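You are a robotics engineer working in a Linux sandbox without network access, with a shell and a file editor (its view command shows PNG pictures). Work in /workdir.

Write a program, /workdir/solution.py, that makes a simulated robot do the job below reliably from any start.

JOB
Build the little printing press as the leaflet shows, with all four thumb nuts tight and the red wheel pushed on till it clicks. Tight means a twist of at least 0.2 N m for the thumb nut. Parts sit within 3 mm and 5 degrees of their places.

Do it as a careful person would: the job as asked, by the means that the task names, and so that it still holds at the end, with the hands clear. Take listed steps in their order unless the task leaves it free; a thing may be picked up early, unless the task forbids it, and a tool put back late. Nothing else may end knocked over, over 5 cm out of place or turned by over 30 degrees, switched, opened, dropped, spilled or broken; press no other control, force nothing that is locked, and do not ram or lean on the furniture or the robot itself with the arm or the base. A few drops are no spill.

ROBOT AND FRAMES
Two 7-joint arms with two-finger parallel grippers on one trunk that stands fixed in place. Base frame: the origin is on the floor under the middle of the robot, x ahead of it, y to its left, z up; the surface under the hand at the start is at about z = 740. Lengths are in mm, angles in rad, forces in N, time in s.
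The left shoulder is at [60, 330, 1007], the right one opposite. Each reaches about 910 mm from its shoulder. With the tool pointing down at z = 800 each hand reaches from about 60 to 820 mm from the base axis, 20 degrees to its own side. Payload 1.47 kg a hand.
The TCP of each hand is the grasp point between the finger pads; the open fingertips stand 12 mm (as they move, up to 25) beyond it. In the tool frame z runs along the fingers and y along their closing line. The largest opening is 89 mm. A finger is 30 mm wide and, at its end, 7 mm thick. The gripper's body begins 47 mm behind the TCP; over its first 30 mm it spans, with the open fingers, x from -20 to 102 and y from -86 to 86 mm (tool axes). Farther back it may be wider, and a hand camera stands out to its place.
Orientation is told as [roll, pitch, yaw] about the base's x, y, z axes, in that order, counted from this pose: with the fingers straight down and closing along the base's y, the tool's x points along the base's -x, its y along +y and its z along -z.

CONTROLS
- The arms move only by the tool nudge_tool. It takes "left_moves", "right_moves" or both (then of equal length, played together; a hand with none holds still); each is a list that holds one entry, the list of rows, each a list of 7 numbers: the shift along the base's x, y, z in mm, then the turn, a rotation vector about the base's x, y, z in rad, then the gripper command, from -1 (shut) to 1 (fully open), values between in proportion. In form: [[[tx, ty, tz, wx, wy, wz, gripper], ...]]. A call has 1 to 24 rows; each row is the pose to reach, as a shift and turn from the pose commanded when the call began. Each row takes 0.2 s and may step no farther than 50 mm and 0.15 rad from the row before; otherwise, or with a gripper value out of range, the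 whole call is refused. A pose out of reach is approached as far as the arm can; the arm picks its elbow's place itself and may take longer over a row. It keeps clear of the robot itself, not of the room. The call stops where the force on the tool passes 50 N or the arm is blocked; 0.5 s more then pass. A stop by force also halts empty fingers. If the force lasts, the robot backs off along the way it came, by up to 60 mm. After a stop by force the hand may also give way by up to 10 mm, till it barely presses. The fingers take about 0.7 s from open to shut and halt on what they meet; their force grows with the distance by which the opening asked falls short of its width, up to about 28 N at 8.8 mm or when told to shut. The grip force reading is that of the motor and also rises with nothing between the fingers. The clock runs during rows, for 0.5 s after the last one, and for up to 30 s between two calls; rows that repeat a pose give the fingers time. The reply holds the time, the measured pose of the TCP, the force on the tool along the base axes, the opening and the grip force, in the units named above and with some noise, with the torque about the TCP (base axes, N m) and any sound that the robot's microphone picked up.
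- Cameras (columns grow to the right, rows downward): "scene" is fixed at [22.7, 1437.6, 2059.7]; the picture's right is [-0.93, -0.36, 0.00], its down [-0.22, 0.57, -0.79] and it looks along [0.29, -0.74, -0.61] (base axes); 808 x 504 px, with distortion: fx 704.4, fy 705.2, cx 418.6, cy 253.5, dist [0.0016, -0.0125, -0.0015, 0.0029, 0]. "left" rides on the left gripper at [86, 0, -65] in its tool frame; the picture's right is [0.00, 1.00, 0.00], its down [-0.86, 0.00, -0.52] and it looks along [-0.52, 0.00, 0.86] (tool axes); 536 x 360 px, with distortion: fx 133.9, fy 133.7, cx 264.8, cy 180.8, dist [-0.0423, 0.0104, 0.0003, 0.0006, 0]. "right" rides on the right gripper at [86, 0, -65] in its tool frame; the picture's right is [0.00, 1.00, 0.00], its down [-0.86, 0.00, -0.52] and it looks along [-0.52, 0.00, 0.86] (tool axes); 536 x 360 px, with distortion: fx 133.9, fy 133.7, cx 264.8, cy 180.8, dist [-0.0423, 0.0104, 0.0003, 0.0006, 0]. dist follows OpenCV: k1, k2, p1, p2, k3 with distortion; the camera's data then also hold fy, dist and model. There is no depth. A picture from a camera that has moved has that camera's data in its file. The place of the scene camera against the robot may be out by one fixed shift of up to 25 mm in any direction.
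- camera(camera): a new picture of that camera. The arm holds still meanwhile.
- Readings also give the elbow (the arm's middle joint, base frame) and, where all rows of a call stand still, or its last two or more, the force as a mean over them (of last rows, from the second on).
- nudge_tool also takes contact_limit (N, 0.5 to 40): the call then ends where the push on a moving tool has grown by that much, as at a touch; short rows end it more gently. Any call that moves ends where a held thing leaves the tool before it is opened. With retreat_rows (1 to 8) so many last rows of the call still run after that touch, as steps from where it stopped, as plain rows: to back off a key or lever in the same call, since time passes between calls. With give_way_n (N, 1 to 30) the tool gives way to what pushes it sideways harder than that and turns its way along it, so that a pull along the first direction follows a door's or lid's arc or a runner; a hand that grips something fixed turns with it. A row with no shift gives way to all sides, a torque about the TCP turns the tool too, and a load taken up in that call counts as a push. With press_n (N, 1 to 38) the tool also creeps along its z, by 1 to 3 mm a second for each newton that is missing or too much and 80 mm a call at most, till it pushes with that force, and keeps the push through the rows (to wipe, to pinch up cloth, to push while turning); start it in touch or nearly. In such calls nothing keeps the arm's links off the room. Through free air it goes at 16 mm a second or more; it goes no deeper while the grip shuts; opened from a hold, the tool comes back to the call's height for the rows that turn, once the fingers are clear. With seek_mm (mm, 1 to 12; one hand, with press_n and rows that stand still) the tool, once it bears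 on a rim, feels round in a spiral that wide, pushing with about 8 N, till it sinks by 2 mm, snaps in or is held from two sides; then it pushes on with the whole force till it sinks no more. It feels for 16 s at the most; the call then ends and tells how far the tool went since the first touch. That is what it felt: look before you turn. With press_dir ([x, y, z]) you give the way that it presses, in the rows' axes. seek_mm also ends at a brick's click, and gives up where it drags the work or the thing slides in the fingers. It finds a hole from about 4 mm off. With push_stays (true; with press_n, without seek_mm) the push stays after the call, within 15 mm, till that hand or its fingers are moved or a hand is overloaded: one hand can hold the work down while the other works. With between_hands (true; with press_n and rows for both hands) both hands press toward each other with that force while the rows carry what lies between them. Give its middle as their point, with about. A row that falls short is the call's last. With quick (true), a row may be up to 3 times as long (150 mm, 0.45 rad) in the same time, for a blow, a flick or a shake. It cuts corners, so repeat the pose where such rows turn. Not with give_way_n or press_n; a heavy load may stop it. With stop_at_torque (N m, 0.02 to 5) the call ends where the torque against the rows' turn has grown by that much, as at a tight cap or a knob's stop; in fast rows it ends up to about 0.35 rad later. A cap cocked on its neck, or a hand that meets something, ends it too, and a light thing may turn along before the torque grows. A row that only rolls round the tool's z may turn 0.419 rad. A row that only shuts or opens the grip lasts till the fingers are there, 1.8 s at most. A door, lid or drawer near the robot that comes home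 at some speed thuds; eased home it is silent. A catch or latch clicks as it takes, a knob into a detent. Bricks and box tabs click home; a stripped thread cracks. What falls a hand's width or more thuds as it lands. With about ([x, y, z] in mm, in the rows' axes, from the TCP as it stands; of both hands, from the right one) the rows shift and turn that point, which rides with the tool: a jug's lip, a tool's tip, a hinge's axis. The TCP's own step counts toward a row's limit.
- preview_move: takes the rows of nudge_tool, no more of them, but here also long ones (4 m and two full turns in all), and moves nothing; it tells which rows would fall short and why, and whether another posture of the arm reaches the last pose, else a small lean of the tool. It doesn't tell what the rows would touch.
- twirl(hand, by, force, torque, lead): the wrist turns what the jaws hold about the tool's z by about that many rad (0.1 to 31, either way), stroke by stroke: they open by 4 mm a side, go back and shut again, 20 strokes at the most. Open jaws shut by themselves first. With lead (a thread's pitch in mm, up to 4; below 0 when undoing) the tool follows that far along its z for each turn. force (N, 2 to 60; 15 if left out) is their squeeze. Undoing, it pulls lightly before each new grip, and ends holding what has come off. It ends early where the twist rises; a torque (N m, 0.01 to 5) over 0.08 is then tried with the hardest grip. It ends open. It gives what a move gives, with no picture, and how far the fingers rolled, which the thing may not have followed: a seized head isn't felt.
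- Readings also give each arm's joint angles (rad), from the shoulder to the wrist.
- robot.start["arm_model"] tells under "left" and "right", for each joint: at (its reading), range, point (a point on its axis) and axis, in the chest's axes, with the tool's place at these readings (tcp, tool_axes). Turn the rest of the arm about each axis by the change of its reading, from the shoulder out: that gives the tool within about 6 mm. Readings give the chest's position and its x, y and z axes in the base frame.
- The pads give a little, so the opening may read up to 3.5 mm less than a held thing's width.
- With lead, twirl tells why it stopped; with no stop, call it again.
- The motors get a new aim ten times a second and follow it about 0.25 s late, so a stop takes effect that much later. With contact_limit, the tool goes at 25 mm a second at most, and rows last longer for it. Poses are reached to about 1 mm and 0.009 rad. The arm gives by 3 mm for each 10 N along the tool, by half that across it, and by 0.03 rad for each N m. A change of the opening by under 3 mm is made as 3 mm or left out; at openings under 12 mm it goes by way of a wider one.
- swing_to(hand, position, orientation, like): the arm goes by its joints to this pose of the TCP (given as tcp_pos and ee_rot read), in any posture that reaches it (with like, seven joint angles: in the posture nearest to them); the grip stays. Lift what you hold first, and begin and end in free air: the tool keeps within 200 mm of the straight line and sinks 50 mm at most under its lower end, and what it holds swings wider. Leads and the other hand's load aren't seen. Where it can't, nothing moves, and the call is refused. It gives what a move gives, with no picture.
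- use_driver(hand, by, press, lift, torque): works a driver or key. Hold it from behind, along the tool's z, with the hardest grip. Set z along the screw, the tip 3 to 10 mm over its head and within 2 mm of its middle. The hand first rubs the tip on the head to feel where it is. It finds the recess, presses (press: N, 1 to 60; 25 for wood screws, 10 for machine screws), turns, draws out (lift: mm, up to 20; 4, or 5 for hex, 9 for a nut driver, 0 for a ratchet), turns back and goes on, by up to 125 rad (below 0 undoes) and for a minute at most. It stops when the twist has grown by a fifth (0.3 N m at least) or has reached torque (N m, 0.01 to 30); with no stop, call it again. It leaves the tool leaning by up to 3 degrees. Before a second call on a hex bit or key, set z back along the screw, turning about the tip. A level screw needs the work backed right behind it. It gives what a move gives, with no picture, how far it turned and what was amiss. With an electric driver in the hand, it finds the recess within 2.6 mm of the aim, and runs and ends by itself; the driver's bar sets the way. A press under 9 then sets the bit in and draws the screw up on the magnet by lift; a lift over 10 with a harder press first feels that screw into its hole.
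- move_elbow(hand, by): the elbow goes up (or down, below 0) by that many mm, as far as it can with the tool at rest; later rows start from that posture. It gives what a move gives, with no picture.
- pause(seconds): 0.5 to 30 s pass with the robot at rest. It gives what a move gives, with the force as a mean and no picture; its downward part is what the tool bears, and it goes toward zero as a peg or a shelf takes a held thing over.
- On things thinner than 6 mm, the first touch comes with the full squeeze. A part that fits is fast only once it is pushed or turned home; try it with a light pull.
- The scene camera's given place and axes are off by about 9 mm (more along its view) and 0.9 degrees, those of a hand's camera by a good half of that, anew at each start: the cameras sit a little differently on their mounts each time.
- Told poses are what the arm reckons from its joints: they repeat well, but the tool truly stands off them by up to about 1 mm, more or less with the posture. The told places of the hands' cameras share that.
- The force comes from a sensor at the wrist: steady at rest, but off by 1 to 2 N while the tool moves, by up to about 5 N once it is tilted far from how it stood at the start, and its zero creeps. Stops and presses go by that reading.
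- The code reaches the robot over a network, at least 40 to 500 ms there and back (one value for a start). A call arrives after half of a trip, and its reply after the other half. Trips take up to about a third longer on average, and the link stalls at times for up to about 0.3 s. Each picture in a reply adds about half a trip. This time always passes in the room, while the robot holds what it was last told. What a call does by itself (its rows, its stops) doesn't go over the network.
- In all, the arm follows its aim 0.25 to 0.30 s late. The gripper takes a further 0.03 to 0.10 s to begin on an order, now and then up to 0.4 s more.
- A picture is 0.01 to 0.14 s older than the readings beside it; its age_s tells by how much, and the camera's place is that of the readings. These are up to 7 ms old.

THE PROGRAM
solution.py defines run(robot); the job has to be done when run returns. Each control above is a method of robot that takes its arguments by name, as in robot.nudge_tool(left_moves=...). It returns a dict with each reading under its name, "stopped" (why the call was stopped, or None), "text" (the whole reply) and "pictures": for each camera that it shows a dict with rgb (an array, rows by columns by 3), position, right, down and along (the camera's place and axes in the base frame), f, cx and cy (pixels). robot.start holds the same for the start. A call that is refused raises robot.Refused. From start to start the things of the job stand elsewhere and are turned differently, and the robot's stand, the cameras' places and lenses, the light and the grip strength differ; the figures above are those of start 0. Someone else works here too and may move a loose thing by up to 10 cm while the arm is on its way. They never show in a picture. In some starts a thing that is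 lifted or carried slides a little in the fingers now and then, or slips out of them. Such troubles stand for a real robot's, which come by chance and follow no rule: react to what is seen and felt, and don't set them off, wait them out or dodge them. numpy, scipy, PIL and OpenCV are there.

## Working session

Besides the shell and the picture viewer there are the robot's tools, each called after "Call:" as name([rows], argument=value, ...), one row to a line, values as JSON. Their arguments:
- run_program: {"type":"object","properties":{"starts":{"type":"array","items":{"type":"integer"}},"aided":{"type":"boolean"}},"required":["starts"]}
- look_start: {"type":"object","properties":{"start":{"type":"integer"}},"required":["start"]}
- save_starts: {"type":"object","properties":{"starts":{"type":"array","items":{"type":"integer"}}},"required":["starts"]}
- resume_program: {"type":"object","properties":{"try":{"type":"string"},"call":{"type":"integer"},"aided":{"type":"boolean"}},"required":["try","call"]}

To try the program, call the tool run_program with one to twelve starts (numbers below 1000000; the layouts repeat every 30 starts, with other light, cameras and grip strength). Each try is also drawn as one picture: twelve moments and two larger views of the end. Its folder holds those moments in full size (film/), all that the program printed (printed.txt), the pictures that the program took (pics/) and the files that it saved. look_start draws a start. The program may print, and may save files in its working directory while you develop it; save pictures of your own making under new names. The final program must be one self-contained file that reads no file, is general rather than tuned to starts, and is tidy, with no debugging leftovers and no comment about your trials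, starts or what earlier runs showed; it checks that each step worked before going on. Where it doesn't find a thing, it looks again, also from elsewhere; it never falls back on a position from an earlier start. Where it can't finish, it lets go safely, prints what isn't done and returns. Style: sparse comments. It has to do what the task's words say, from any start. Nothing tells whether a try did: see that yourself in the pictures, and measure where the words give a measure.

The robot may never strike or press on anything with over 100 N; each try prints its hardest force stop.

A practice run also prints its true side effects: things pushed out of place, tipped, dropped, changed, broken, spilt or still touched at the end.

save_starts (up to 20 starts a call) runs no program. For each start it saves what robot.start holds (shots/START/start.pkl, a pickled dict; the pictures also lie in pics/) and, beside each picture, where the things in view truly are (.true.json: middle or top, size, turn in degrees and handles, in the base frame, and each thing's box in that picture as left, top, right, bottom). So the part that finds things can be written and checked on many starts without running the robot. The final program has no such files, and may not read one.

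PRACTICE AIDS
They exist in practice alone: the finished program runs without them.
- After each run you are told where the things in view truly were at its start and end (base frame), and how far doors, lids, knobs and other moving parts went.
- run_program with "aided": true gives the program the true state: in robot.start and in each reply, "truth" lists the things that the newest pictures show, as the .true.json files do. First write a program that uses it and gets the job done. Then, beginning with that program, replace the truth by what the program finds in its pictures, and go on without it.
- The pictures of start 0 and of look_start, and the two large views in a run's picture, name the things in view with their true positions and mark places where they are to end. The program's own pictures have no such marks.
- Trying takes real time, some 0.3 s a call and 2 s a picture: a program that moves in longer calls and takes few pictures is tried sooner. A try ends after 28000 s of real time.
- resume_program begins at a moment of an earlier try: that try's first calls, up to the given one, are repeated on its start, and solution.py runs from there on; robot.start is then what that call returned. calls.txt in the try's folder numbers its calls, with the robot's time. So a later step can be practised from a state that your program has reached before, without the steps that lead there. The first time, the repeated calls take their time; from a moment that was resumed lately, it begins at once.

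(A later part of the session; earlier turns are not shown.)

```bash
cd /workdir/dev; cat src/d_arm.py src/f_find.py
```

```text
# ---------------------------------------------------------------- arms

class Trouble(Exception):
    """A step did not go as planned."""


class Stuck(Exception):
    """The job can't go on."""


def stance(T):
    """A tool pose as position, lean (a level rotation vector) and yaw."""
    axis = np.cross(-EZ, T[:3, 2])
    lean = unit(axis) * np.arctan2(np.linalg.norm(axis), -T[2, 2])
    return np.r_[T[:3, 3], lean[:2], heading(rot(-lean) @ T[:3, :3] @ DOWN)]


def tool_pose(s):
    return pose(s[:3], rot((s[3], s[4], 0)) @ rot(EZ * s[5]) @ DOWN)


def alike(tools, T, angle):
    """How nearly these tool poses are turned like T, from 0 to 1."""
    return np.exp(-(np.abs(tools[:, :3, :3] - T[:3, :3]).max((1, 2)) / angle) ** 2)


def spread(way, pace):
    """Poses along straight legs between stances, each leg eased in and out."""
    poses = []
    for a, b in zip(way, way[1:]):
        d = b - a
        size = max(np.linalg.norm(d[:3]) / 48, (np.linalg.norm(d[3:5]) + abs(d[5])) / 0.145) / pace
        if size > 1e-3:
            steps = np.ones(int(size) + 2 if size > 0.3 else 1)
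            steps[[0, -1]] = 0.5
            poses += [tool_pose(a + d * s) for s in np.cumsum(steps) / steps.sum()]
    return poses


class Arm:
    def __init__(self, rig, hand):
        self.rig, self.hand = rig, hand
        model, chest = rig.reading["arm_model"][hand], vec(*rig.reading["chest position"])
        self.zero, self.limits = np.array(model["at"]), np.array(model["range"])
        self.pivots, self.axes = np.array(model["point"]) + chest, unit(np.array(model["axis"]))
        self.tool = pose(np.array(model["tcp"]) + chest, np.array(model["tool_axes"]).T)
        self.shoulder = self.pivots[0]
        self.side = np.sign(self.shoulder[1])
        self.aim, self.asked, self.load, self.mount, self.shunned = self.T, OPEN, None, np.eye(4), []

    def get(self, name):
        return np.array(self.rig.reading[f"{self.hand}_{name}"], float)

    @property
    def T(self):
        return pose(self.get("tcp_pos"), Rotation.from_euler("xyz", self.get("ee_rot")).as_matrix() @ DOWN)

    @property
    def q(self):
        return self.get("joint angles")

    @property
    def gap(self):
        return float(np.clip(self.get("finger_gap"), 0, OPEN))

    @property
    def force(self):
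        return self.get("force")

    def chain(self, q):
        R, t, axes, pivots = np.eye(3), np.zeros(3), [], []
        for axis, pivot, angle in zip(self.axes, self.pivots, q - self.zero):
            axes.append(R @ axis)
            pivots.append(R @ pivot + t)
            turn = rot(axis * angle)
            t, R = t + R @ (pivot - turn @ pivot), R @ turn
        return pose(t, R) @ self.tool, np.array(axes), np.array(pivots)

    def stretch(self, T):
        """How far the wrist would be from the shoulder."""
        back = T[..., :3, 3] - 246.8 * T[..., :3, 2] - self.shoulder
        along = np.sum(back * T[..., :3, 2], -1)
        return np.hypot(along, np.sqrt(np.maximum(np.sum(back ** 2, -1) - along ** 2, 0)) - 76)

    def spans(self, tools):
        """Which of these tool poses are neither too far nor, as the hand rises from them, too near."""
        stretches = [self.stretch(shifted(tools, h * EZ)) for h in (0, 60, 120, 180)]
        return (stretches[0] <= REACH) & (np.min(stretches, 0) > 222)

    def aversion(self, tools):
        """A cost for tool poses like those at which something has failed."""
        return sum((0.6 * alike(tools, T, 0.4) * (np.linalg.norm(tools[:, :2, 3] - T[:2, 3], axis=1) < 60)
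                    for T in self.shunned), np.zeros(len(tools)))

    def solve(self, q, T, free=1.0):
        """The least joint motion that brings the tool to T, as the robot would make it."""
        scale = vec(1e-3, 1e-3, 1e-3, 0.3, 0.3, 0.3)
        for _ in range(10):
            now, axes, pivots = self.chain(q)
            error = np.r_[T[:3, 3] - now[:3, 3], cv2.Rodrigues(T[:3, :3] @ now[:3, :3].T)[0][:, 0]] * scale
            if np.abs(error).max() < 5e-4:
                return q, np.linspace(pivots[4], pivots[3], 10)
            J = np.vstack([np.cross(axes, now[:3, 3] - pivots).T, axes.T]) * scale[:, None] * free
            q = q + J.T @ np.linalg.solve(J @ J.T + 1e-5 * np.eye(6), error)
        return q, None

    def follow(self, q, poses, obstacles=()):
        """The joint angles after these poses, or None if the arm can't follow them."""
        low, high = np.minimum(self.limits[:, 0] + 0.07, self.q - 0.1), np.maximum(self.limits[:, 1] - 0.07, self.q + 0.1)
        for T in poses:
            q, forearm = self.solve(q, T)
            if forearm is None or np.any(q < low) or np.any(q > high) \
                    or not 250 < np.linalg.norm(forearm[0] - self.shoulder) < REACH + 3:
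                return None
            lowest = forearm[:, 2].min() - TABLE
            if lowest < 80 or lowest < 300 and any(B.distance(apply(inv(TB), forearm), 80) < 70 for B, TB in obstacles):
                return None
        return q

    def upright(self, T, obstacles=()):
        """Joint angles for this pose with the elbow on top, or None."""
        s = stance(T)
        q = vec(np.arctan2(s[1] - self.shoulder[1], s[0] - self.shoulder[0]), 0.2, 0, 1.6, 0, 1.0, 0)
        seed, axes, _ = self.chain(q)
        q[6] = np.sign(axes[6, 2]) * wrap(s[5] - stance(seed)[5])
        a = stance(self.chain(q)[0])
        s[5] = a[5] + wrap(s[5] - a[5])
        for share in (0.35, 0.7, 1.0):
            q, _ = self.solve(q, tool_pose(a + (s - a) * share), vec(1, 1, 0, 1, 1, 1, 1))
        q[6] = wrap(q[6])
        return self.follow(q, [T], obstacles)

    def reaches(self, poses, obstacles=()):
        """Whether the arm can stand at the first of these poses and go on through the others."""
        q = self.upright(poses[0], obstacles)
        end = None if q is None else self.follow(q, poses[1:], obstacles)
        return end is not None and max(abs(q[6]), abs(end[6])) < 2.85

    def raised(self, s, height):
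        s = np.r_[s[:2], max(height, s[2]), s[3:]]
        for _ in range(40):
            if self.stretch(tool_pose(s)) <= REACH:
                break
            s[:2] -= 5 * unit(s[:2] - self.shoulder[:2])
        return s

    def climb(self, s, height):
        """Stances from s up to this height, as straight up as the arm's reach allows."""
        way = [self.raised(s, h) for h in np.linspace(s[2], height, 9)]
        straight = sum(np.all(w[:2] == s[:2]) for w in way)
        return [s] + [way[k] for k in sorted({max(straight - 1, 0), min(straight + 2, 8), 8})]

    def route(self, here, q, goal, room, obstacles):
        """Poses that lead to `goal` with `room` to spare, and the joints there."""
        a, b = stance(here), stance(goal)
        turn = wrap(b[5] - a[5])
        ends = [(here[:3, 3], min(room(here), 3.5) - 1.5), (goal[:3, 3], np.clip(room(goal), 1, 3.5) - 1.5)]
        yaws = (a[5] + turn, a[5] + turn - np.copysign(2 * np.pi, turn))
        for (margin, slope), b[5] in itertools.product([(12, 0.3), (5, 0.05)], yaws):
            for rise in (None, 0, 30, 60, 100, 150, 210):
                height = max(a[2], b[2]) + (rise or 0)
                way = [a, b] if rise is None else self.climb(a, height) + self.climb(b, height)[::-1]
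                if all(room(T) >= min([margin] + [r + slope * max(0, np.linalg.norm(T[:2, 3] - p[:2]) - 8) for p, r in ends])
                       for T in spread(way, margin / 36)):
                    poses = spread(way, min(margin / 12, 0.7 if self.load else 1.0))
                    after = self.follow(q, poses, obstacles)
                    if after is not None:
                        return poses, after
                    if rise:
                        break
        return None

    def drive(self, poses, room):
        """Follows a route, slowly and by touch where there is little room."""
        narrow = [room(T) < 8 for T in (self.T, *poses)]
        for slow, leg in itertools.groupby(range(len(poses)), lambda k: narrow[k] or narrow[k + 1]):
            if not self.send([poses[k] for k in leg], **({"contact_limit": 15} if slow else {})):
                return False
        return True

    def send(self, poses, gaps=None, sprung=False, **mode):
        """Runs rows through these poses; False if they were cut short. A hand that is held up goes back.

        The rows count from where the tool is or, if it is `sprung` by what it bears on, from its last aim."""
        origin, done, idle = self.aim if sprung else self.T, 0, self.force
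        gaps = np.broadcast_to(self.asked if gaps is None else gaps, len(poses))
        if poses and apart(origin, poses[0])[1] > 0.145:
            poses, gaps = [origin @ pose(R=rot(rotvec((inv(origin) @ poses[0])[:3, :3]) / 2)), *poses], [gaps[0], *gaps]
        while done < len(poses):
            count = sum(1 for _ in itertools.takewhile(lambda T: apart(T, origin)[1] < 2.6, poses[done:done + 24]))
            way = [origin, *poses[done:done + count]]
            reply = self.nudge(way, gaps[done:], **mode)
            origin, done = way[-1], done + count
            if reply["stopped"] or "out of reach" in reply["text"]:
                return False
            if apart(self.T, origin)[0] > 5 and np.linalg.norm(self.force) > np.linalg.norm(idle) + 12:
                self.nudge(way[::-1], [self.asked] * count)
                self.shunned.append(origin)
                raise Trouble("the hand was held up")
        return True

    def nudge(self, way, gaps, **mode):
        rows = [np.r_[(T - way[0])[:3, 3], rotvec(T[:3, :3] @ way[0][:3, :3].T), np.clip(2 * gap / OPEN - 1, -1, 1)].tolist()
                for T, gap in zip(way[1:], gaps)]
        reply = self.rig.call("nudge_tool", **{f"{self.hand}_moves": [rows]}, **mode)
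        self.aim, self.asked = self.T if reply["stopped"] else way[-1], float(gaps[len(rows) - 1])
        self.check_load()
        return reply

    def check_load(self):
        if self.load and abs(self.gap - self.load.width) > 3:
            raise Trouble(f"the {self.load.kind.name} slipped")

    def line(self, *goals, pace=0.6, hold=1, sprung=False, **mode):
        way = np.array([stance(T) for T in (self.aim if sprung else self.T, *goals)])
        way[:, 5] = np.unwrap(way[:, 5])
        return self.send(spread(way, pace) + [goals[-1]] * hold, sprung=sprung, **mode)

    def creep(self, *goals, limit=4, sprung=False):
        """Goes slowly through these poses till something is touched; tells how far it stays off the last."""
        self.line(*goals, pace=0.06, sprung=sprung, contact_limit=limit)
        return apart(self.T, goals[-1])[0]

    def jaws(self, gap):
        self.load = None
        self.send([self.T], gap)

    def swing(self, T):
        """Goes to T by the joints, ending with the elbow on top; False if the robot finds no way."""
        try:
            self.rig.call("swing_to", hand=self.hand, position=T[:3, 3].tolist(), like=self.upright(T).tolist(),
                          orientation=Rotation.from_matrix(T[:3, :3] @ DOWN).as_euler("xyz").tolist())
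        except Trouble:
            return False
        self.check_load()
        return True


# ---------------------------------------------------------------- finding things

def likeness(S, T, views, others):
    """The mean odds of the right colours over what should show of S at T, and how many pixels that is."""
    aims = S.low + (S.high - S.low) * (np.arange(500)[:, None] * vec(0.8192, 0.6710, 0.5497) % 1)
    total = count = 1e-6
    for view in views:
        eye = apply(inv(T), view.T[:3, 3])
        rays = unit(aims - eye)
        reach, piece, _ = S.cast(eye, rays)
        P, stuff = apply(T, eye + rays[piece >= 0] * reach[piece >= 0, None]), S.stuff[piece[piece >= 0]]
        area = np.abs(unit(S.middle - eye)) @ ((S.high - S.low).prod() / (S.high - S.low))
        weight = view.density(P) * ~view.hidden(P, others) * area / len(aims)
        for name in view.odds.keys() & set(stuff):
            i = stuff == name
            total += view.sample(view.odds[name], view.pixels(P[None, i]))[0] @ weight[i]
            count += weight[i].sum()
    return total / count, count


def match(S, poses, views, masks, reach, step):
    """That one of the poses, shifted along the table by up to `reach`, whose silhouettes cover the best colours."""
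    centre = apply(poses[0], S.middle)
    n, m = int(1.5 * S.radius / step) + 1, int(reach / step)
    line = np.arange(-n - m, n + m + 1) * step
    grid = centre + np.stack(np.meshgrid(line, line, [0], indexing="ij"), -1)[:, :, 0]
    stuffs = sorted(views[0].odds.keys() & set(S.stuff))
    ends = np.cumsum([2 * rings.shape[1] for rings, _ in S.pieces])[:-1]
    scores = np.zeros((len(poses), 2 * m + 1, 2 * m + 1))
    for view, mask in zip(views, masks):
        eye, uv = view.T[:3, 3], view.pixels(grid)
        maps = [view.sample(view.odds[stuff] * mask, uv, cv2.BORDER_CONSTANT) for stuff in stuffs]
        weight = (eye[2] - centre[2]) / np.linalg.norm(eye - centre) ** 2
        for score, T in zip(scores, poses):
            P = apply(T, S.corners)
            P = eye + (P - eye) * (eye[2] - centre[2]) / np.maximum(eye[2] - P[:, 2:], 10)
            canvas = np.zeros((2 * n + 1,) * 2, np.uint8)
            for points, stuff in zip(np.split((P - centre)[:, 1::-1] / step + n, ends), S.stuff):
                paint(canvas, points, stuffs.index(stuff) + 1 if stuff in stuffs else 0)
            for k, image in enumerate(maps):
                score += weight * cv2.matchTemplate(image, np.float32(canvas == k + 1), cv2.TM_CCORR)
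    k, i, j = np.unravel_index(scores.argmax(), scores.shape)
    return shifted(poses[k], vec(i - m, j - m, 0) * step)


def best_views(S, T, views, others, most=6):
    P = apply(T, S.probes[::len(S.probes) // 25])
    worth = [np.sum(view.density(P) * ~view.hidden(P, others)) for view in views]
    return [views[k] for k in np.argsort(worth)[::-1][:most] if worth[k] > 0.1 * max(worth)]


def turned(S, T, angles):
    return [nudged(T, vec(0, 0, 0, 0, 0, a), S.middle) for a in angles]


def locate(S, poses, views, masks, reach):
    """A coarse match, then a finer one about it."""
    step = max(S.radius / 18, 1.5)
    T = match(S, poses, views, masks, reach, step)
    return match(S, turned(S, T, np.radians([0, -8, -4, 4, 8])), views, masks, 2 * step, step / 2)


def peaks(stuff, grid, size, views, masks):
    """Places on this grid where the pictures agree on a colour, the likeliest first."""
    total, seen = 0.0, 0.0
    for view, mask in zip(views, masks):
        uv, weight = view.pixels(grid), np.sqrt(view.density(grid))
        total += weight * view.sample(view.odds[stuff] * mask, uv)
        seen += weight * view.sample(mask, uv)
    score = cv2.GaussianBlur(total / (seen + 0.25 * np.sqrt(len(views))), (0, 0), size / 12)
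    while score.max() > 0.15:
        place = grid.reshape(-1, 3)[score.argmax()]
        score[np.linalg.norm(grid - place, axis=2) < 1.3 * size] = 0
        yield place


def bareness(S, T, views, others):
    """What share of the table round about S looks bare."""
    a = np.arange(24) * np.pi / 12
    u, P = np.c_[np.cos(a), np.sin(a), 0 * a], apply(T, S.corners)
    ring = np.vstack([P[(P @ u.T).argmax(0)] + u * d for d in (7, 16)]) * (1, 1, 0) + TABLE * EZ
    bare = count = 1e-6
    for view in views:
        weight = view.density(ring) * ~view.hidden(ring, [(S, T), *others])
        bare += weight @ (view.sample(view.odds["table"], view.pixels(ring[None]))[0] > 0)
        count += weight.sum()
    return bare / count


def find_frame(views):
    masks = [view.uncovered([]) for view in views]
    for x, y, _ in itertools.islice(peaks("green", table_grid(3.0, TABLE + 70), 120, views, masks), 4):
        F = locate(FRAME, turned(FRAME, flat(x, y, TABLE), np.radians(range(-80, 90, 10))), views, masks, 90)
        colour, pixels = likeness(FRAME, F, views, [])
        if colour > 1.3 and pixels > 1000:
            return F
    return None


def find_leaflet(F, views):
    """Where the leaflet stands from the frame: at the longest edge from which on paper shows."""
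    grid, paper, seen = apply(F, table_grid(3.0, 0, (110, 300), (-480, 420))), 0.0, 1e-9
    for view in views:
        uv = view.pixels(grid)
        weight = view.density(grid) * view.sample(view.uncovered([(FRAME, F)]), uv)
        paper, seen = paper + weight * view.sample(view.odds["white"], uv), seen + weight
    edge = cv2.matchTemplate(np.float32(paper / seen), np.float32(np.outer(np.repeat([-1, 1], 6), np.ones(143))), cv2.TM_CCORR)
    foot, middle = np.unravel_index(edge.argmax(), edge.shape)
    return flat(110 + 3 * (foot + 5), 3 * (middle + 71) - 480, 0)


def rested(kind, T):
    """T put level on the table or on the part's rest, where it is nearly so."""
    for R, shelf in itertools.product(kind.lies, (kind.shelf, 0)):
        lean = np.cross(T[:3, :3] @ R[2], EZ)
        even = nudged(T, np.r_[0, 0, 0, lean], kind.solid.middle)
        even[2, 3] = kind.lying(R, shelf)[2, 3]
        if T[2, :3] @ R[2] > np.cos(0.06) and abs(even[2, 3] - T[2, 3]) < 4:
            return even
    return T


def right_way_round(T, views, others):
    """The wheel's pose T, turned about if its steel cap shows on the other face of the red hub."""
    a, vote = np.arange(12) * np.pi / 6, 0.0
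    for view, side in itertools.product(views, (-1, 1)):
        P = apply(T, np.c_[np.full(12, 11 * side), 6.5 * np.cos(a), 6.5 * np.sin(a)])
        facing = np.maximum(side * unit(view.T[:3, 3] - P) @ T[:3, 0] - 0.2, 0)
        red, green, _ = view.sample(view.rgb, view.pixels(P[None]))[0].T + 0.02
        vote += side * (view.density(P) * facing * ~view.hidden(P, others)) @ (np.log(red / green) - 0.7)
    return T if vote > -0.1 else T @ flat(0, 0, 0, np.pi)


class Find:
    """A part fitted to the pictures. Its mark is well above nil if it is really there; its score ranks it among rivals."""

    def __init__(self, kind, T, views, others, doubt=1.0):
        S, self.views = kind.solid, best_views(kind.solid, T, views, others)
        sway = doubt * (0.01 + kind.shelf / 160)
        sigma = [4, 4, doubt * (1 + kind.shelf / 3), sway, sway, 0.1]
        T, _, _ = settle(S, T, self.views, sigma, (7, 4, 3, 2)[kind is not BED:], others)
        self.T, self.support, _ = settle(S, rested(kind, T), self.views, [2, 2, 0.3, 0.003, 0.003, 0.03], (2, 1.5), others)
        if kind is WHEEL:
            self.T = right_way_round(self.T, self.views, others)
        self.colour, self.pixels = likeness(S, self.T, self.views, others)
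        if kind is NUT and self.T[2, 3] > TABLE + 35:
            # A nut that lies in the press mirrors it, so either its colour or its outline has to do.
            self.support, self.colour = self.support + 0.35 * (self.colour > 0.3), max(self.colour, 5 * self.support - 1)
        self.score = self.support + 0.2 * self.colour
        self.mark = min(self.support - 0.2, self.score - 0.55, self.pixels / 40 - 1)


def identify(kind, place, views, masks, others, tipped, floor):
    """The best fit of a part near this place, however it is turned; with `tipped`, however it lies."""
    S, finds = kind.solid, []
    for k, R in enumerate(kind.lies if tipped else kind.lies[:1]):
        T = shifted(kind.lying(R, floor or kind.shelf * (k == 0)), place * (1, 1, 0))
        near = best_views(S, T, views, others)
        span = 1 if kind is NUT and abs(R[2, 2]) > 0.9 else 180
        for flip in (0, 180)[:1 + (span > 1 and (k > 0 or not kind.flips))] if near else ():
            yaws = np.radians(np.arange(0, span, 12) + flip - 84)
            rough = locate(S, turned(S, T, yaws), near, [masks[view] for view in near], max(0.8 * S.radius, 14))
            finds.append(Find(kind, rough, views, others))
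            finds[-1].score -= 0.02 * (k > 0 or flip > 0)
    finds.sort(key=lambda find: -find.score)
    for find in finds[:2] if tipped and len(views) > 1 else ():
        leaning = Find(kind, find.T, views, others, 25 if kind.rest is None else 2)
        leaning.score -= 0.06
        if clearance([(S, leaning.T)], others, 4, 0) < 4 or bareness(S, leaning.T, leaning.views, others) < 0.7:
            finds.append(leaning)
    return max(finds, key=lambda find: find.score, default=None)


def discover(kind, wanted, views, others, grid, tipped):
    """The likeliest parts of this kind over this grid, which lies on the table or on a floor above it."""
    S, found, others, floor = kind.solid, [], list(others), np.round(grid[0, 0, 2] - TABLE)
    masks = {view: view.uncovered([(B, TB) for B, TB in others if not floor or kind.stuff in B.stuff]) for view in views}
    height = kind.lying(np.eye(3), kind.shelf)[2, 3] + S.middle[2] - TABLE
    grid = grid + EZ * (min(height, 30) if tipped else height)

    def vacant(p, margin):
        return all(B.distance(apply(inv(TB), p[None]), 20) > margin and np.linalg.norm(apply(TB, B.middle) - p) > 12
                   for B, TB in others)

    places = (p for p in peaks(kind.stuff, grid, max(kind.width, 20), views, masks.values()) if vacant(p, 4))
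    for place in itertools.islice(places, wanted + 4):
        find = identify(kind, place, views, masks, others, tipped, floor)
        if find:
            find.mark -= max(0, 0.6 - bareness(S, find.T, find.views, others))
            if find.mark > 0.08 and vacant(apply(find.T, S.middle), 0):
                found.append(find)
                others.append((S, find.T))
                masks.update({view: mask * view.uncovered([(S, find.T)]) for view, mask in masks.items()})
        if sum(find.mark > 0.28 for find in found) >= wanted:
            break
    return sorted(found, key=lambda find: -find.mark)[:wanted]
```

```bash
cd /workdir/dev; cat src/g_plan.py src/h_rig.py
```

```text
# ---------------------------------------------------------------- choosing grasps

def over(kind, tool, height):
    """The tool on its way down to a part, which stays midway between the fingers; the wheel's rim needs a slanting way."""
    return shifted(tool, height * (-tool[:3, 2] if kind is WHEEL else unit(EZ - tool[2, 1] * tool[:3, 1])))


def blocked(tools, gap, obstacles):
    """Which of these tool poses put a corner of the hand into the table or an obstacle."""
    corners = gripper(round(gap))[0].corners
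    corners = np.c_[corners, np.ones(len(corners))][corners[:, 2] > -115].T
    hit = (tools[:, 2] @ corners).min(1) < TABLE + 1.4
    for B, TB in obstacles:
        if not hit.all() and np.linalg.norm(tools[0, :3, 3] - apply(TB, B.middle)) < B.radius + 230:
            free = np.nonzero(~hit)[0]
            Q = ((inv(TB) @ tools[free])[:, :3] @ corners).transpose(0, 2, 1)
            near = np.all((Q > B.low) & (Q < B.high), -1)
            hit[free[np.nonzero(near)[0][B.distances(Q[near]) < 1.4]]] = True
    return hit


class Stop:
    """All ways for one arm to stand at a part, to take it or to leave it; checked as they are asked for."""

    def __init__(self, arm, thing, T, obstacles, rise=None, way=EZ, drop=0, rough=True):
        self.arm, self.thing, self.obstacles, self.rise, self.way, self.drop = arm, thing, obstacles, rise, way, drop
        self.kind = kind = thing.kind
        self.ways = kind.turns if rise else kind.slanted
        self.parts = T @ self.ways
        lean = np.arccos(np.clip(-kind.holds[:, :3, 2] @ self.parts[:, 2, :3].T, -1, 1))
        g, v = np.nonzero((lean < 1.15) & ((kind.penalties[:, None] < ROUGH) | rough))
        tools, lean = self.parts[v] @ kind.holds[g], lean[g, v]
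        stretch = np.maximum(arm.stretch(tools), arm.stretch(shifted(tools, way * (rise or HOVER))))
        inward = np.sum(tools[:, :2, 0] * unit(arm.shoulder[:2] - tools[:, :2, 3]), -1)
        cost = lean ** 2 + 0.3 * lean + 0.01 * np.maximum(stretch - REACH + 20, 0) + 2 * np.maximum(inward - 0.9, 0)
        cost += arm.aversion(tools) + v // len(kind.turns)
        good = (stretch <= REACH) & arm.spans(tools)
        for width in set(kind.widths):
            chosen = np.nonzero(good & (kind.widths[g] == width))[0]
            for i in np.array_split(chosen, len(chosen) // 300 + 1):
                good[i] = ~blocked(shifted(tools[i], way * drop), width + 9, obstacles)
        self.grasps, self.turns, self.tools, self.cost = g[good], v[good], tools[good], cost[good]
        self.checked, self.detail = np.zeros(len(self.cost), bool), np.zeros(len(self.cost))

    def least(self):
        """For each grasp, the cost of its cheapest way."""
        least = np.full(len(self.kind.holds), np.inf)
        np.minimum.at(least, self.grasps, self.cost)
        return least

    def cheapest(self, grasp):
        return np.where(self.grasps == grasp, self.cost, np.inf).argmin()

    def check(self, i):
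        """Checks one way; like ways that aren't checked yet then count as less hopeful."""
        grasp, tool = self.grasps[i], self.tools[i]
        if not self.kind.fits(grasp):
            self.cost[self.grasps == grasp] = np.inf
            return 0
        extra, detail = (self.leaving if self.rise else self.taking)(tool, self.kind.widths[grasp])
        same = ~self.checked & (np.abs(self.tools - tool).max((1, 2)) < 1e-3)
        self.cost[same] += extra
        self.checked[same], self.detail[same] = True, detail
        self.cost[~self.checked] += 0.002 + 0.3 * min(extra, 0.3) * alike(self.tools[~self.checked], tool, 0.2)
        return 1

    def room(self, gap, *tools):
        least = 5.0
        for T in tools:
            if least > 1.4:
                least = min(least, clearance([(gripper(round(gap))[0], T)], self.obstacles, 5))
        return least

    def taking(self, tool, width):
        room = self.room(width, tool, shifted(tool, 15 * EZ))
        hover = over(self.kind, tool, HOVER)
        for spare in (24, 16, 10) if room > 1.4 and self.arm.stretch(hover) < REACH else ():
            wide = self.room(width + spare, *(over(self.kind, tool, d) for d in (0, 20, 38, HOVER)))
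            if wide > (3.5 if spare > 10 else 2):
                if self.arm.reaches([hover, tool], self.obstacles):
                    unseen = max(0.8 - showing(Thing(self.kind, self.parts[0]), hover, self.obstacles), 0)
                    return 0.01 * (24 - spare) + 0.04 * (10 - room - wide) + 0.6 * unseen, width + spare
                break
        return np.inf, 0

    def leaving(self, seated, width):
        drops = [d for d in (0, 2, 4, 6, 8, 10, 12, 14, 16, 19, 22, 28, 36, 46, 56, 66) if d <= self.drop]
        if self.room(width + 9, shifted(seated, self.way * self.drop)) > 1.4:
            for drop in drops:
                tool = shifted(seated, self.way * drop)
                room = self.room(width + 9, tool, tool @ flat(0, 0, -18))
                if room > (2.4 if drop < self.drop else 1.4):
                    room = min(room, self.room(width, *(shifted(seated, self.way * h) for h in np.linspace(drop, self.rise, 3))))
                    if room > 1.4 and self.arm.reaches([shifted(seated, self.way * self.rise), tool], self.obstacles):
                        return 0.02 * drop + 0.04 * (5 - room), drop
        return np.inf, 0


class Plan:
    def __init__(self, source, target, i, j):
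        self.source, self.arm, self.thing, self.grasp = source, source.arm, source.thing, source.grasps[i]
        self.hold, self.width = source.kind.holds[self.grasp], source.kind.widths[self.grasp]
        self.turn, self.gap = source.ways[source.turns[i]], source.detail[i]
        self.goal, self.drop, self.rise, self.way = target.parts[target.turns[j]], target.detail[j], target.rise, target.way


def graspable(arms, thing, obstacles):
    stops = [Stop(arm, thing, thing.T, obstacles) for arm in arms]
    return best_plan([(stop, stop) for stop in stops]) is not None


def lump(thing, way):
    """A stand-in for a part that is to slide this way: the fingers close round it anyhow, or push it, shut."""
    kind, P = copy.copy(thing.kind), apply(thing.T, thing.solid.corners)
    centre, spots, grasps = np.r_[thing.middle[:2], max(P[:, 2].min(), TABLE) + 8], [], []
    for close in map(level, range(0, 180, 15)):
        span = (P - centre) @ close
        if np.ptp(span) < 64:
            spots.append((centre + close * (span.max() + span.min()) / 2, close, np.ceil(np.ptp(span))))
    rear = centre - way * ((centre - P) @ way).max()
    spots += [(rear - 16 * way, way, 0), (rear - 30 * way, np.cross(EZ, way), 0)]
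    for (spot, close, width), lean, aside in itertools.product(spots, np.radians(range(-60, 61, 10)), range(-16, 17, 4)):
        z = rot(close * lean) @ -EZ
        x = np.cross(close, z)
        tip = spot + aside * np.cross(close, EZ) + (15.3 * abs(x[2]) - 5) * EZ
        if abs((spot - tip) @ x) < 14 and (spot - tip) @ z < 1:
            penalty = (not width) + 0.04 * abs((spot - tip) @ x) + 0.05 * max((spot - tip) @ z + 4, 0)
            grasps += [(pose(tip - fingertip(width) * z, np.c_[s * x, s * close, z]), width, penalty) for s in (1, -1)]
    holds, kind.widths, kind.penalties = map(np.array, zip(*grasps))
    kind.holds = inv(thing.T) @ holds
    kind.turns = kind.slanted = np.eye(4)[None]
    return Thing(kind, thing.T)


def best_plan(pairs, patience=600):
    """A cheap grasp that works at both stops of one of these pairs, or None."""
    least = {stop: stop.least() for pair in pairs for stop in pair}
    while patience > 0 and pairs:
        totals = np.array([least[a] + least[b] + a.kind.penalties for a, b in pairs])
        if not np.isfinite(totals.min()):
            break
        k, grasp = np.unravel_index(totals.argmin(), totals.shape)
        a, b = pairs[k]
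        i, j = a.cheapest(grasp), b.cheapest(grasp)
        if a.checked[i] and b.checked[j]:
            return Plan(a, b, i, j)
        stop, i = (b, j) if a.checked[i] else (a, i)
        patience -= stop.check(i)
        least[stop] = stop.least()
    return None


# ---------------------------------------------------------------- moving and looking about the table

class Rig:
    """The robot and what it knows of the table."""

    def __init__(self, robot):
        self.robot, self.reading = robot, dict(robot.start)
        self.arms = [Arm(self, hand) for hand in HANDS]
        self.F, self.things, self.rests, self.busy = None, [], [], None
        self.lost, self.letdowns, self.slots, self.clicked, self.leaflet = [], [], [], False, flat(200, -60, 0)

    def call(self, name, **arguments):
        try:
            reply = getattr(self.robot, name)(**arguments)
        except self.robot.Refused as refusal:
            raise Trouble(f"the robot refused: {refusal}")
        self.reading.update(reply)
        snap, click, pop = (str(reply.get("heard")).rfind(sound) for sound in ("snap", "click", "pop"))
        if max(snap, click, pop) >= 0:
            self.clicked = max(snap, click) > pop
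        return reply

    def look(self, arm):
        return View(self.call("camera", camera=arm.hand)["pictures"][arm.hand], arm)

    def loose(self, kind):
        return [t for t in self.things if t.kind is kind and t.seat is None]

    def solids(self, *but):
        fixed = [(FRAME, self.F), (LEAFLET, self.F @ self.leaflet), (STORES, self.F)]
        return fixed + [(t.solid, t.T) for t in self.things if t not in but]

    def obstacles(self, *but):
        return self.solids(*but) + self.rests if self.F is not None else []

    def parking(self, arm):
        return tool_pose(vec(360, 470 * arm.side, 1030, 0, 0, 1.57 * arm.side))

    def park(self):
        if self.busy:
            self.travel(self.busy, self.parking(self.busy), hold=0)
        self.busy = None

    def travel(self, arm, goal, gap=None, hold=2):
        """Goes through free air to `goal`: straight where the arm stays well placed, else by its joints, high up."""
        if self.busy is not arm:
            self.park()
        self.busy, load = arm, arm.load
        hand, obstacles = gripper(round(arm.gap if gap is None else gap))[0], self.obstacles(load)
        if gap is not None and abs(gap - arm.asked) > 2:
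            if clearance([(hand, arm.T)], obstacles, 6) < 6:
                self.travel(arm, tool_pose(arm.raised(stance(arm.T), 970)), hold=0)
            arm.jaws(gap)

        def room(T):
            return clearance([(hand, T)] + ([(load.solid, T @ load.hold)] if load else []), obstacles, 14)

        route = arm.route(arm.T, arm.q, goal, room, obstacles)
        upright = arm.upright(goal)
        if route is None or upright is not None and np.abs(route[1] - upright)[:6].max() > (1.0 if load else 0.6):
            here, there = (tool_pose(arm.raised(stance(T), 1030)) for T in (arm.T, goal))
            start = arm.upright(there)
            if start is not None and arm.route(there, start, goal, room, obstacles):
                straight = [np.r_[here[:3, 3], 0, 0, stance(here)[5] + turn] for turn in (0, 0.8, -0.8, 1.6, -1.6)]
                tops = [here] + [tool_pose(arm.raised(s, 0)) for s in straight]
                up = next(filter(None, (arm.route(arm.T, arm.q, top, room, obstacles) for top in tops)), None)
                if not (arm.drive(up[0], room) if up else arm.creep(*map(tool_pose, arm.climb(stance(arm.T), 1030)), limit=10) < 20):
                    arm.shunned.append(goal)
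                    raise Trouble("the arm was stopped on its way up")
                if not arm.swing(there) and arm.swing(self.parking(arm)):
                    arm.swing(there)
                route = arm.route(arm.T, arm.q, goal, room, obstacles)
        if route is None or not arm.drive(route[0] + [goal] * max(hold, not route[0]), room):
            arm.shunned.append(goal)
            raise Trouble("the arm was stopped on its way" if route else "there is no free way")

    def tour(self, arm, stances):
        """Pictures from those of these stances that the arm gets to."""
        for s in stances:
            try:
                self.travel(arm, tool_pose(arm.raised(vec(*s), 0)), None if arm.load else OPEN)
            except Trouble:
                continue
            yield self.look(arm)

    def round_trip(self, arm, shift=0):
        (x, y), s = self.F[:2, 3] + shift, arm.side
        return list(self.tour(arm, [
            (520, y + 330 * s, 990, 0, 0, 0.7 * s), (x - 20, y + 10 * s, 935, 0, 0, (0.45 if y * s < 230 else 0.9) * s),
            (x - 10, y, 935, 0, 0, 1.57 * s), (x + 20, y, 935, 0, -0.4, 3.14 * s),
            (x + 30, y + 280 * s, 960, 0, -0.5, 3.14 * s), (450, y + 230 * s, 960, 0, -0.5, 3.14 * s)]))

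    def survey(self):
        """Finds the frame, sets the hand cameras right by it, and finds the parts."""
        views = [View(self.reading["pictures"][arm.hand], arm) for arm in self.arms]
        for arm in self.arms:
            arm.swing(self.parking(arm))
        self.F = find_frame(views)
        for arm, y in itertools.product(self.arms, (0, 250)):
            if self.F is None:
                self.F = find_frame(list(self.tour(arm, [(480, y * arm.side, 1100, 0, 0, a * arm.side) for a in (0.7, 1.57)])))
        if self.F is None:
            raise Trouble("the frame was not found")
        views, fits = [], []
        for arm in self.arms:
            own = self.round_trip(arm)
            if len(own) < 3:
                raise Trouble("the frame can't be looked at")
            F, _ = calibrate(own, self.F, (14, 10, 8, 6, 4, 3))
            F, support = calibrate(own, F, (2, 1.5, 1.5))
            views += own
            fits.append((support - 0.002 * np.linalg.norm(F[:3, 3] - arm.shoulder), F))
        self.F = max(fits, key=lambda fit: fit[0])[1]
        self.leaflet = find_leaflet(self.F, views)
        for kind in BOLD_FIRST:
            for find in discover(kind, len(kind.seats), views, self.solids(), self.area(self.F[:2, 3], 690), False):
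                self.things.append(Thing(kind, find.T))
                if kind.rest:
                    self.rests.append((kind.rest, flat(*find.T[:2, 3], TABLE, heading(find.T))))
                    self.slots.append((kind, find.T))

    def area(self, place, half):
        x, y = place
        return table_grid(3.0, TABLE, (max(x - half, 255), min(x + half, self.F[0, 3] + 290)), (y - half, y + half))

    def floors(self):
        """Grids over the frame's base and over the bed, where a dropped part may come to lie."""
        tops = [(self.F, 39, 125)] + [(t.T, 6, 92) for t in self.things if t.kind is BED]
        return [apply(T, table_grid(3.0, z, (-42, 43), (-y, y))) for T, z, y in tops]

    def missing(self, kind):
        return len(kind.seats) - sum(t.kind is kind for t in self.things)

    def forget(self, thing, in_vain=False):
        self.things.remove(thing)
        self.lost.append(thing.middle[:2])
        if in_vain:
            self.letdowns.append(thing)

    def candidates(self, kind, wanted, views, grid):
        """The likeliest parts of this kind, leaving out places where it has often been sought in vain."""
        vain = [t.middle for t in self.letdowns if t.kind is kind]
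        finds = discover(kind, wanted + len(vain) // 3, views, self.solids(), grid, True)
        for floor in self.floors() if sum(find.mark > 0.28 for find in finds) < wanted else ():
            finds += [find for find in discover(kind, 1, views, self.solids(), floor, True) if find.mark > 0.25 and find.pixels > 200]
        things = [Thing(kind, find.T) for find in sorted(finds, key=lambda find: -find.mark)]
        return [t for t in things if sum(np.linalg.norm(t.middle - place) < 40 for place in vain) < 3][:wanted]

    def vantages(self, arm, place):
        (x, y), s, z = place, arm.side, 1000 if arm.load else 920
        return [arm.raised(vec(*v), 0) for v in (
            (x, y, z, 0, 0, 1.57 * s), (x - 70, y + 60 * s, z, 0, 0, 0.7 * s), (x - 20, y - 70 * s, z, 0, -0.2, 2.6 * s),
            (x + 20, y, z + 40, 0, -0.4, 3.14 * s), (x - 60, y, z + 60, 0, 0, 0.3 * s), (x - 20, y, z, 0, -0.4, -1.57 * s))]

    def view_of(self, thing, arm, tool, gap=None):
        """A picture of a loose part from this tool pose or, if it is hidden from there, from a better one."""
        others = self.solids(thing, arm.load)
        share = showing(thing, tool, others)
        if share < 0.5:
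            shares = [(min(showing(thing, tool_pose(s), others), 0.8), s) for s in self.vantages(arm, thing.middle[:2])]
            for view in self.tour(arm, [s for better, s in sorted(shares, key=lambda pair: -pair[0]) if better > share + 0.15]):
                return view
        self.travel(arm, tool, gap)
        return self.look(arm)

    def search_near(self, place):
        """Looks from three sides at a place where something is amiss, and finds anew the parts that have moved."""
        arm = min(self.arms, key=lambda a: abs(place[1] - a.shoulder[1]) - 150 * (a is self.busy))
        views = list(itertools.islice(self.tour(arm, self.vantages(arm, place)), 3))
        if len(views) < 2:
            return
        for thing in [t for t in self.things if t.seat is None and np.linalg.norm(t.middle[:2] - place) < 200]:
            find = Find(thing.kind, thing.T, views, self.solids(thing), 0.3)
            if find.pixels > 150 and find.mark < 0.1:
                self.things.remove(thing)
        for kind in filter(self.missing, BOLD_FIRST):
            for thing in self.candidates(kind, self.missing(kind), views, self.area(place, 300)):
                self.things.append(thing)
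                if np.linalg.norm(thing.middle[:2] - place) > 150:
                    self.forget(thing)

    def follow_up(self):
        """Looks at the places where parts were lost or glimpsed."""
        for _ in range(6):
            if self.lost and any(map(self.missing, KINDS)):
                self.search_near(self.lost.pop(0))
        self.lost.clear()

    def search(self, kinds):
        """Looks all over the table for the missing parts of these kinds; False if some stay missing."""
        for shift in (vec(0, 0), vec(60, -110), vec(-80, 110), vec(-150, -200)):
            if any(map(self.missing, kinds)):
                views = [view for arm in sorted(self.arms, key=lambda a: a is not self.busy) for view in self.round_trip(arm, shift)]
                for kind in filter(self.missing, kinds):
                    things = self.candidates(kind, self.missing(kind) + 1, views, self.area(self.F[:2, 3], 750))
                    self.lost += [thing.middle[:2] for thing in things]
                self.follow_up()
                if shift[0] > 0:
                    self.letdowns.clear()
        return not any(map(self.missing, kinds))
```

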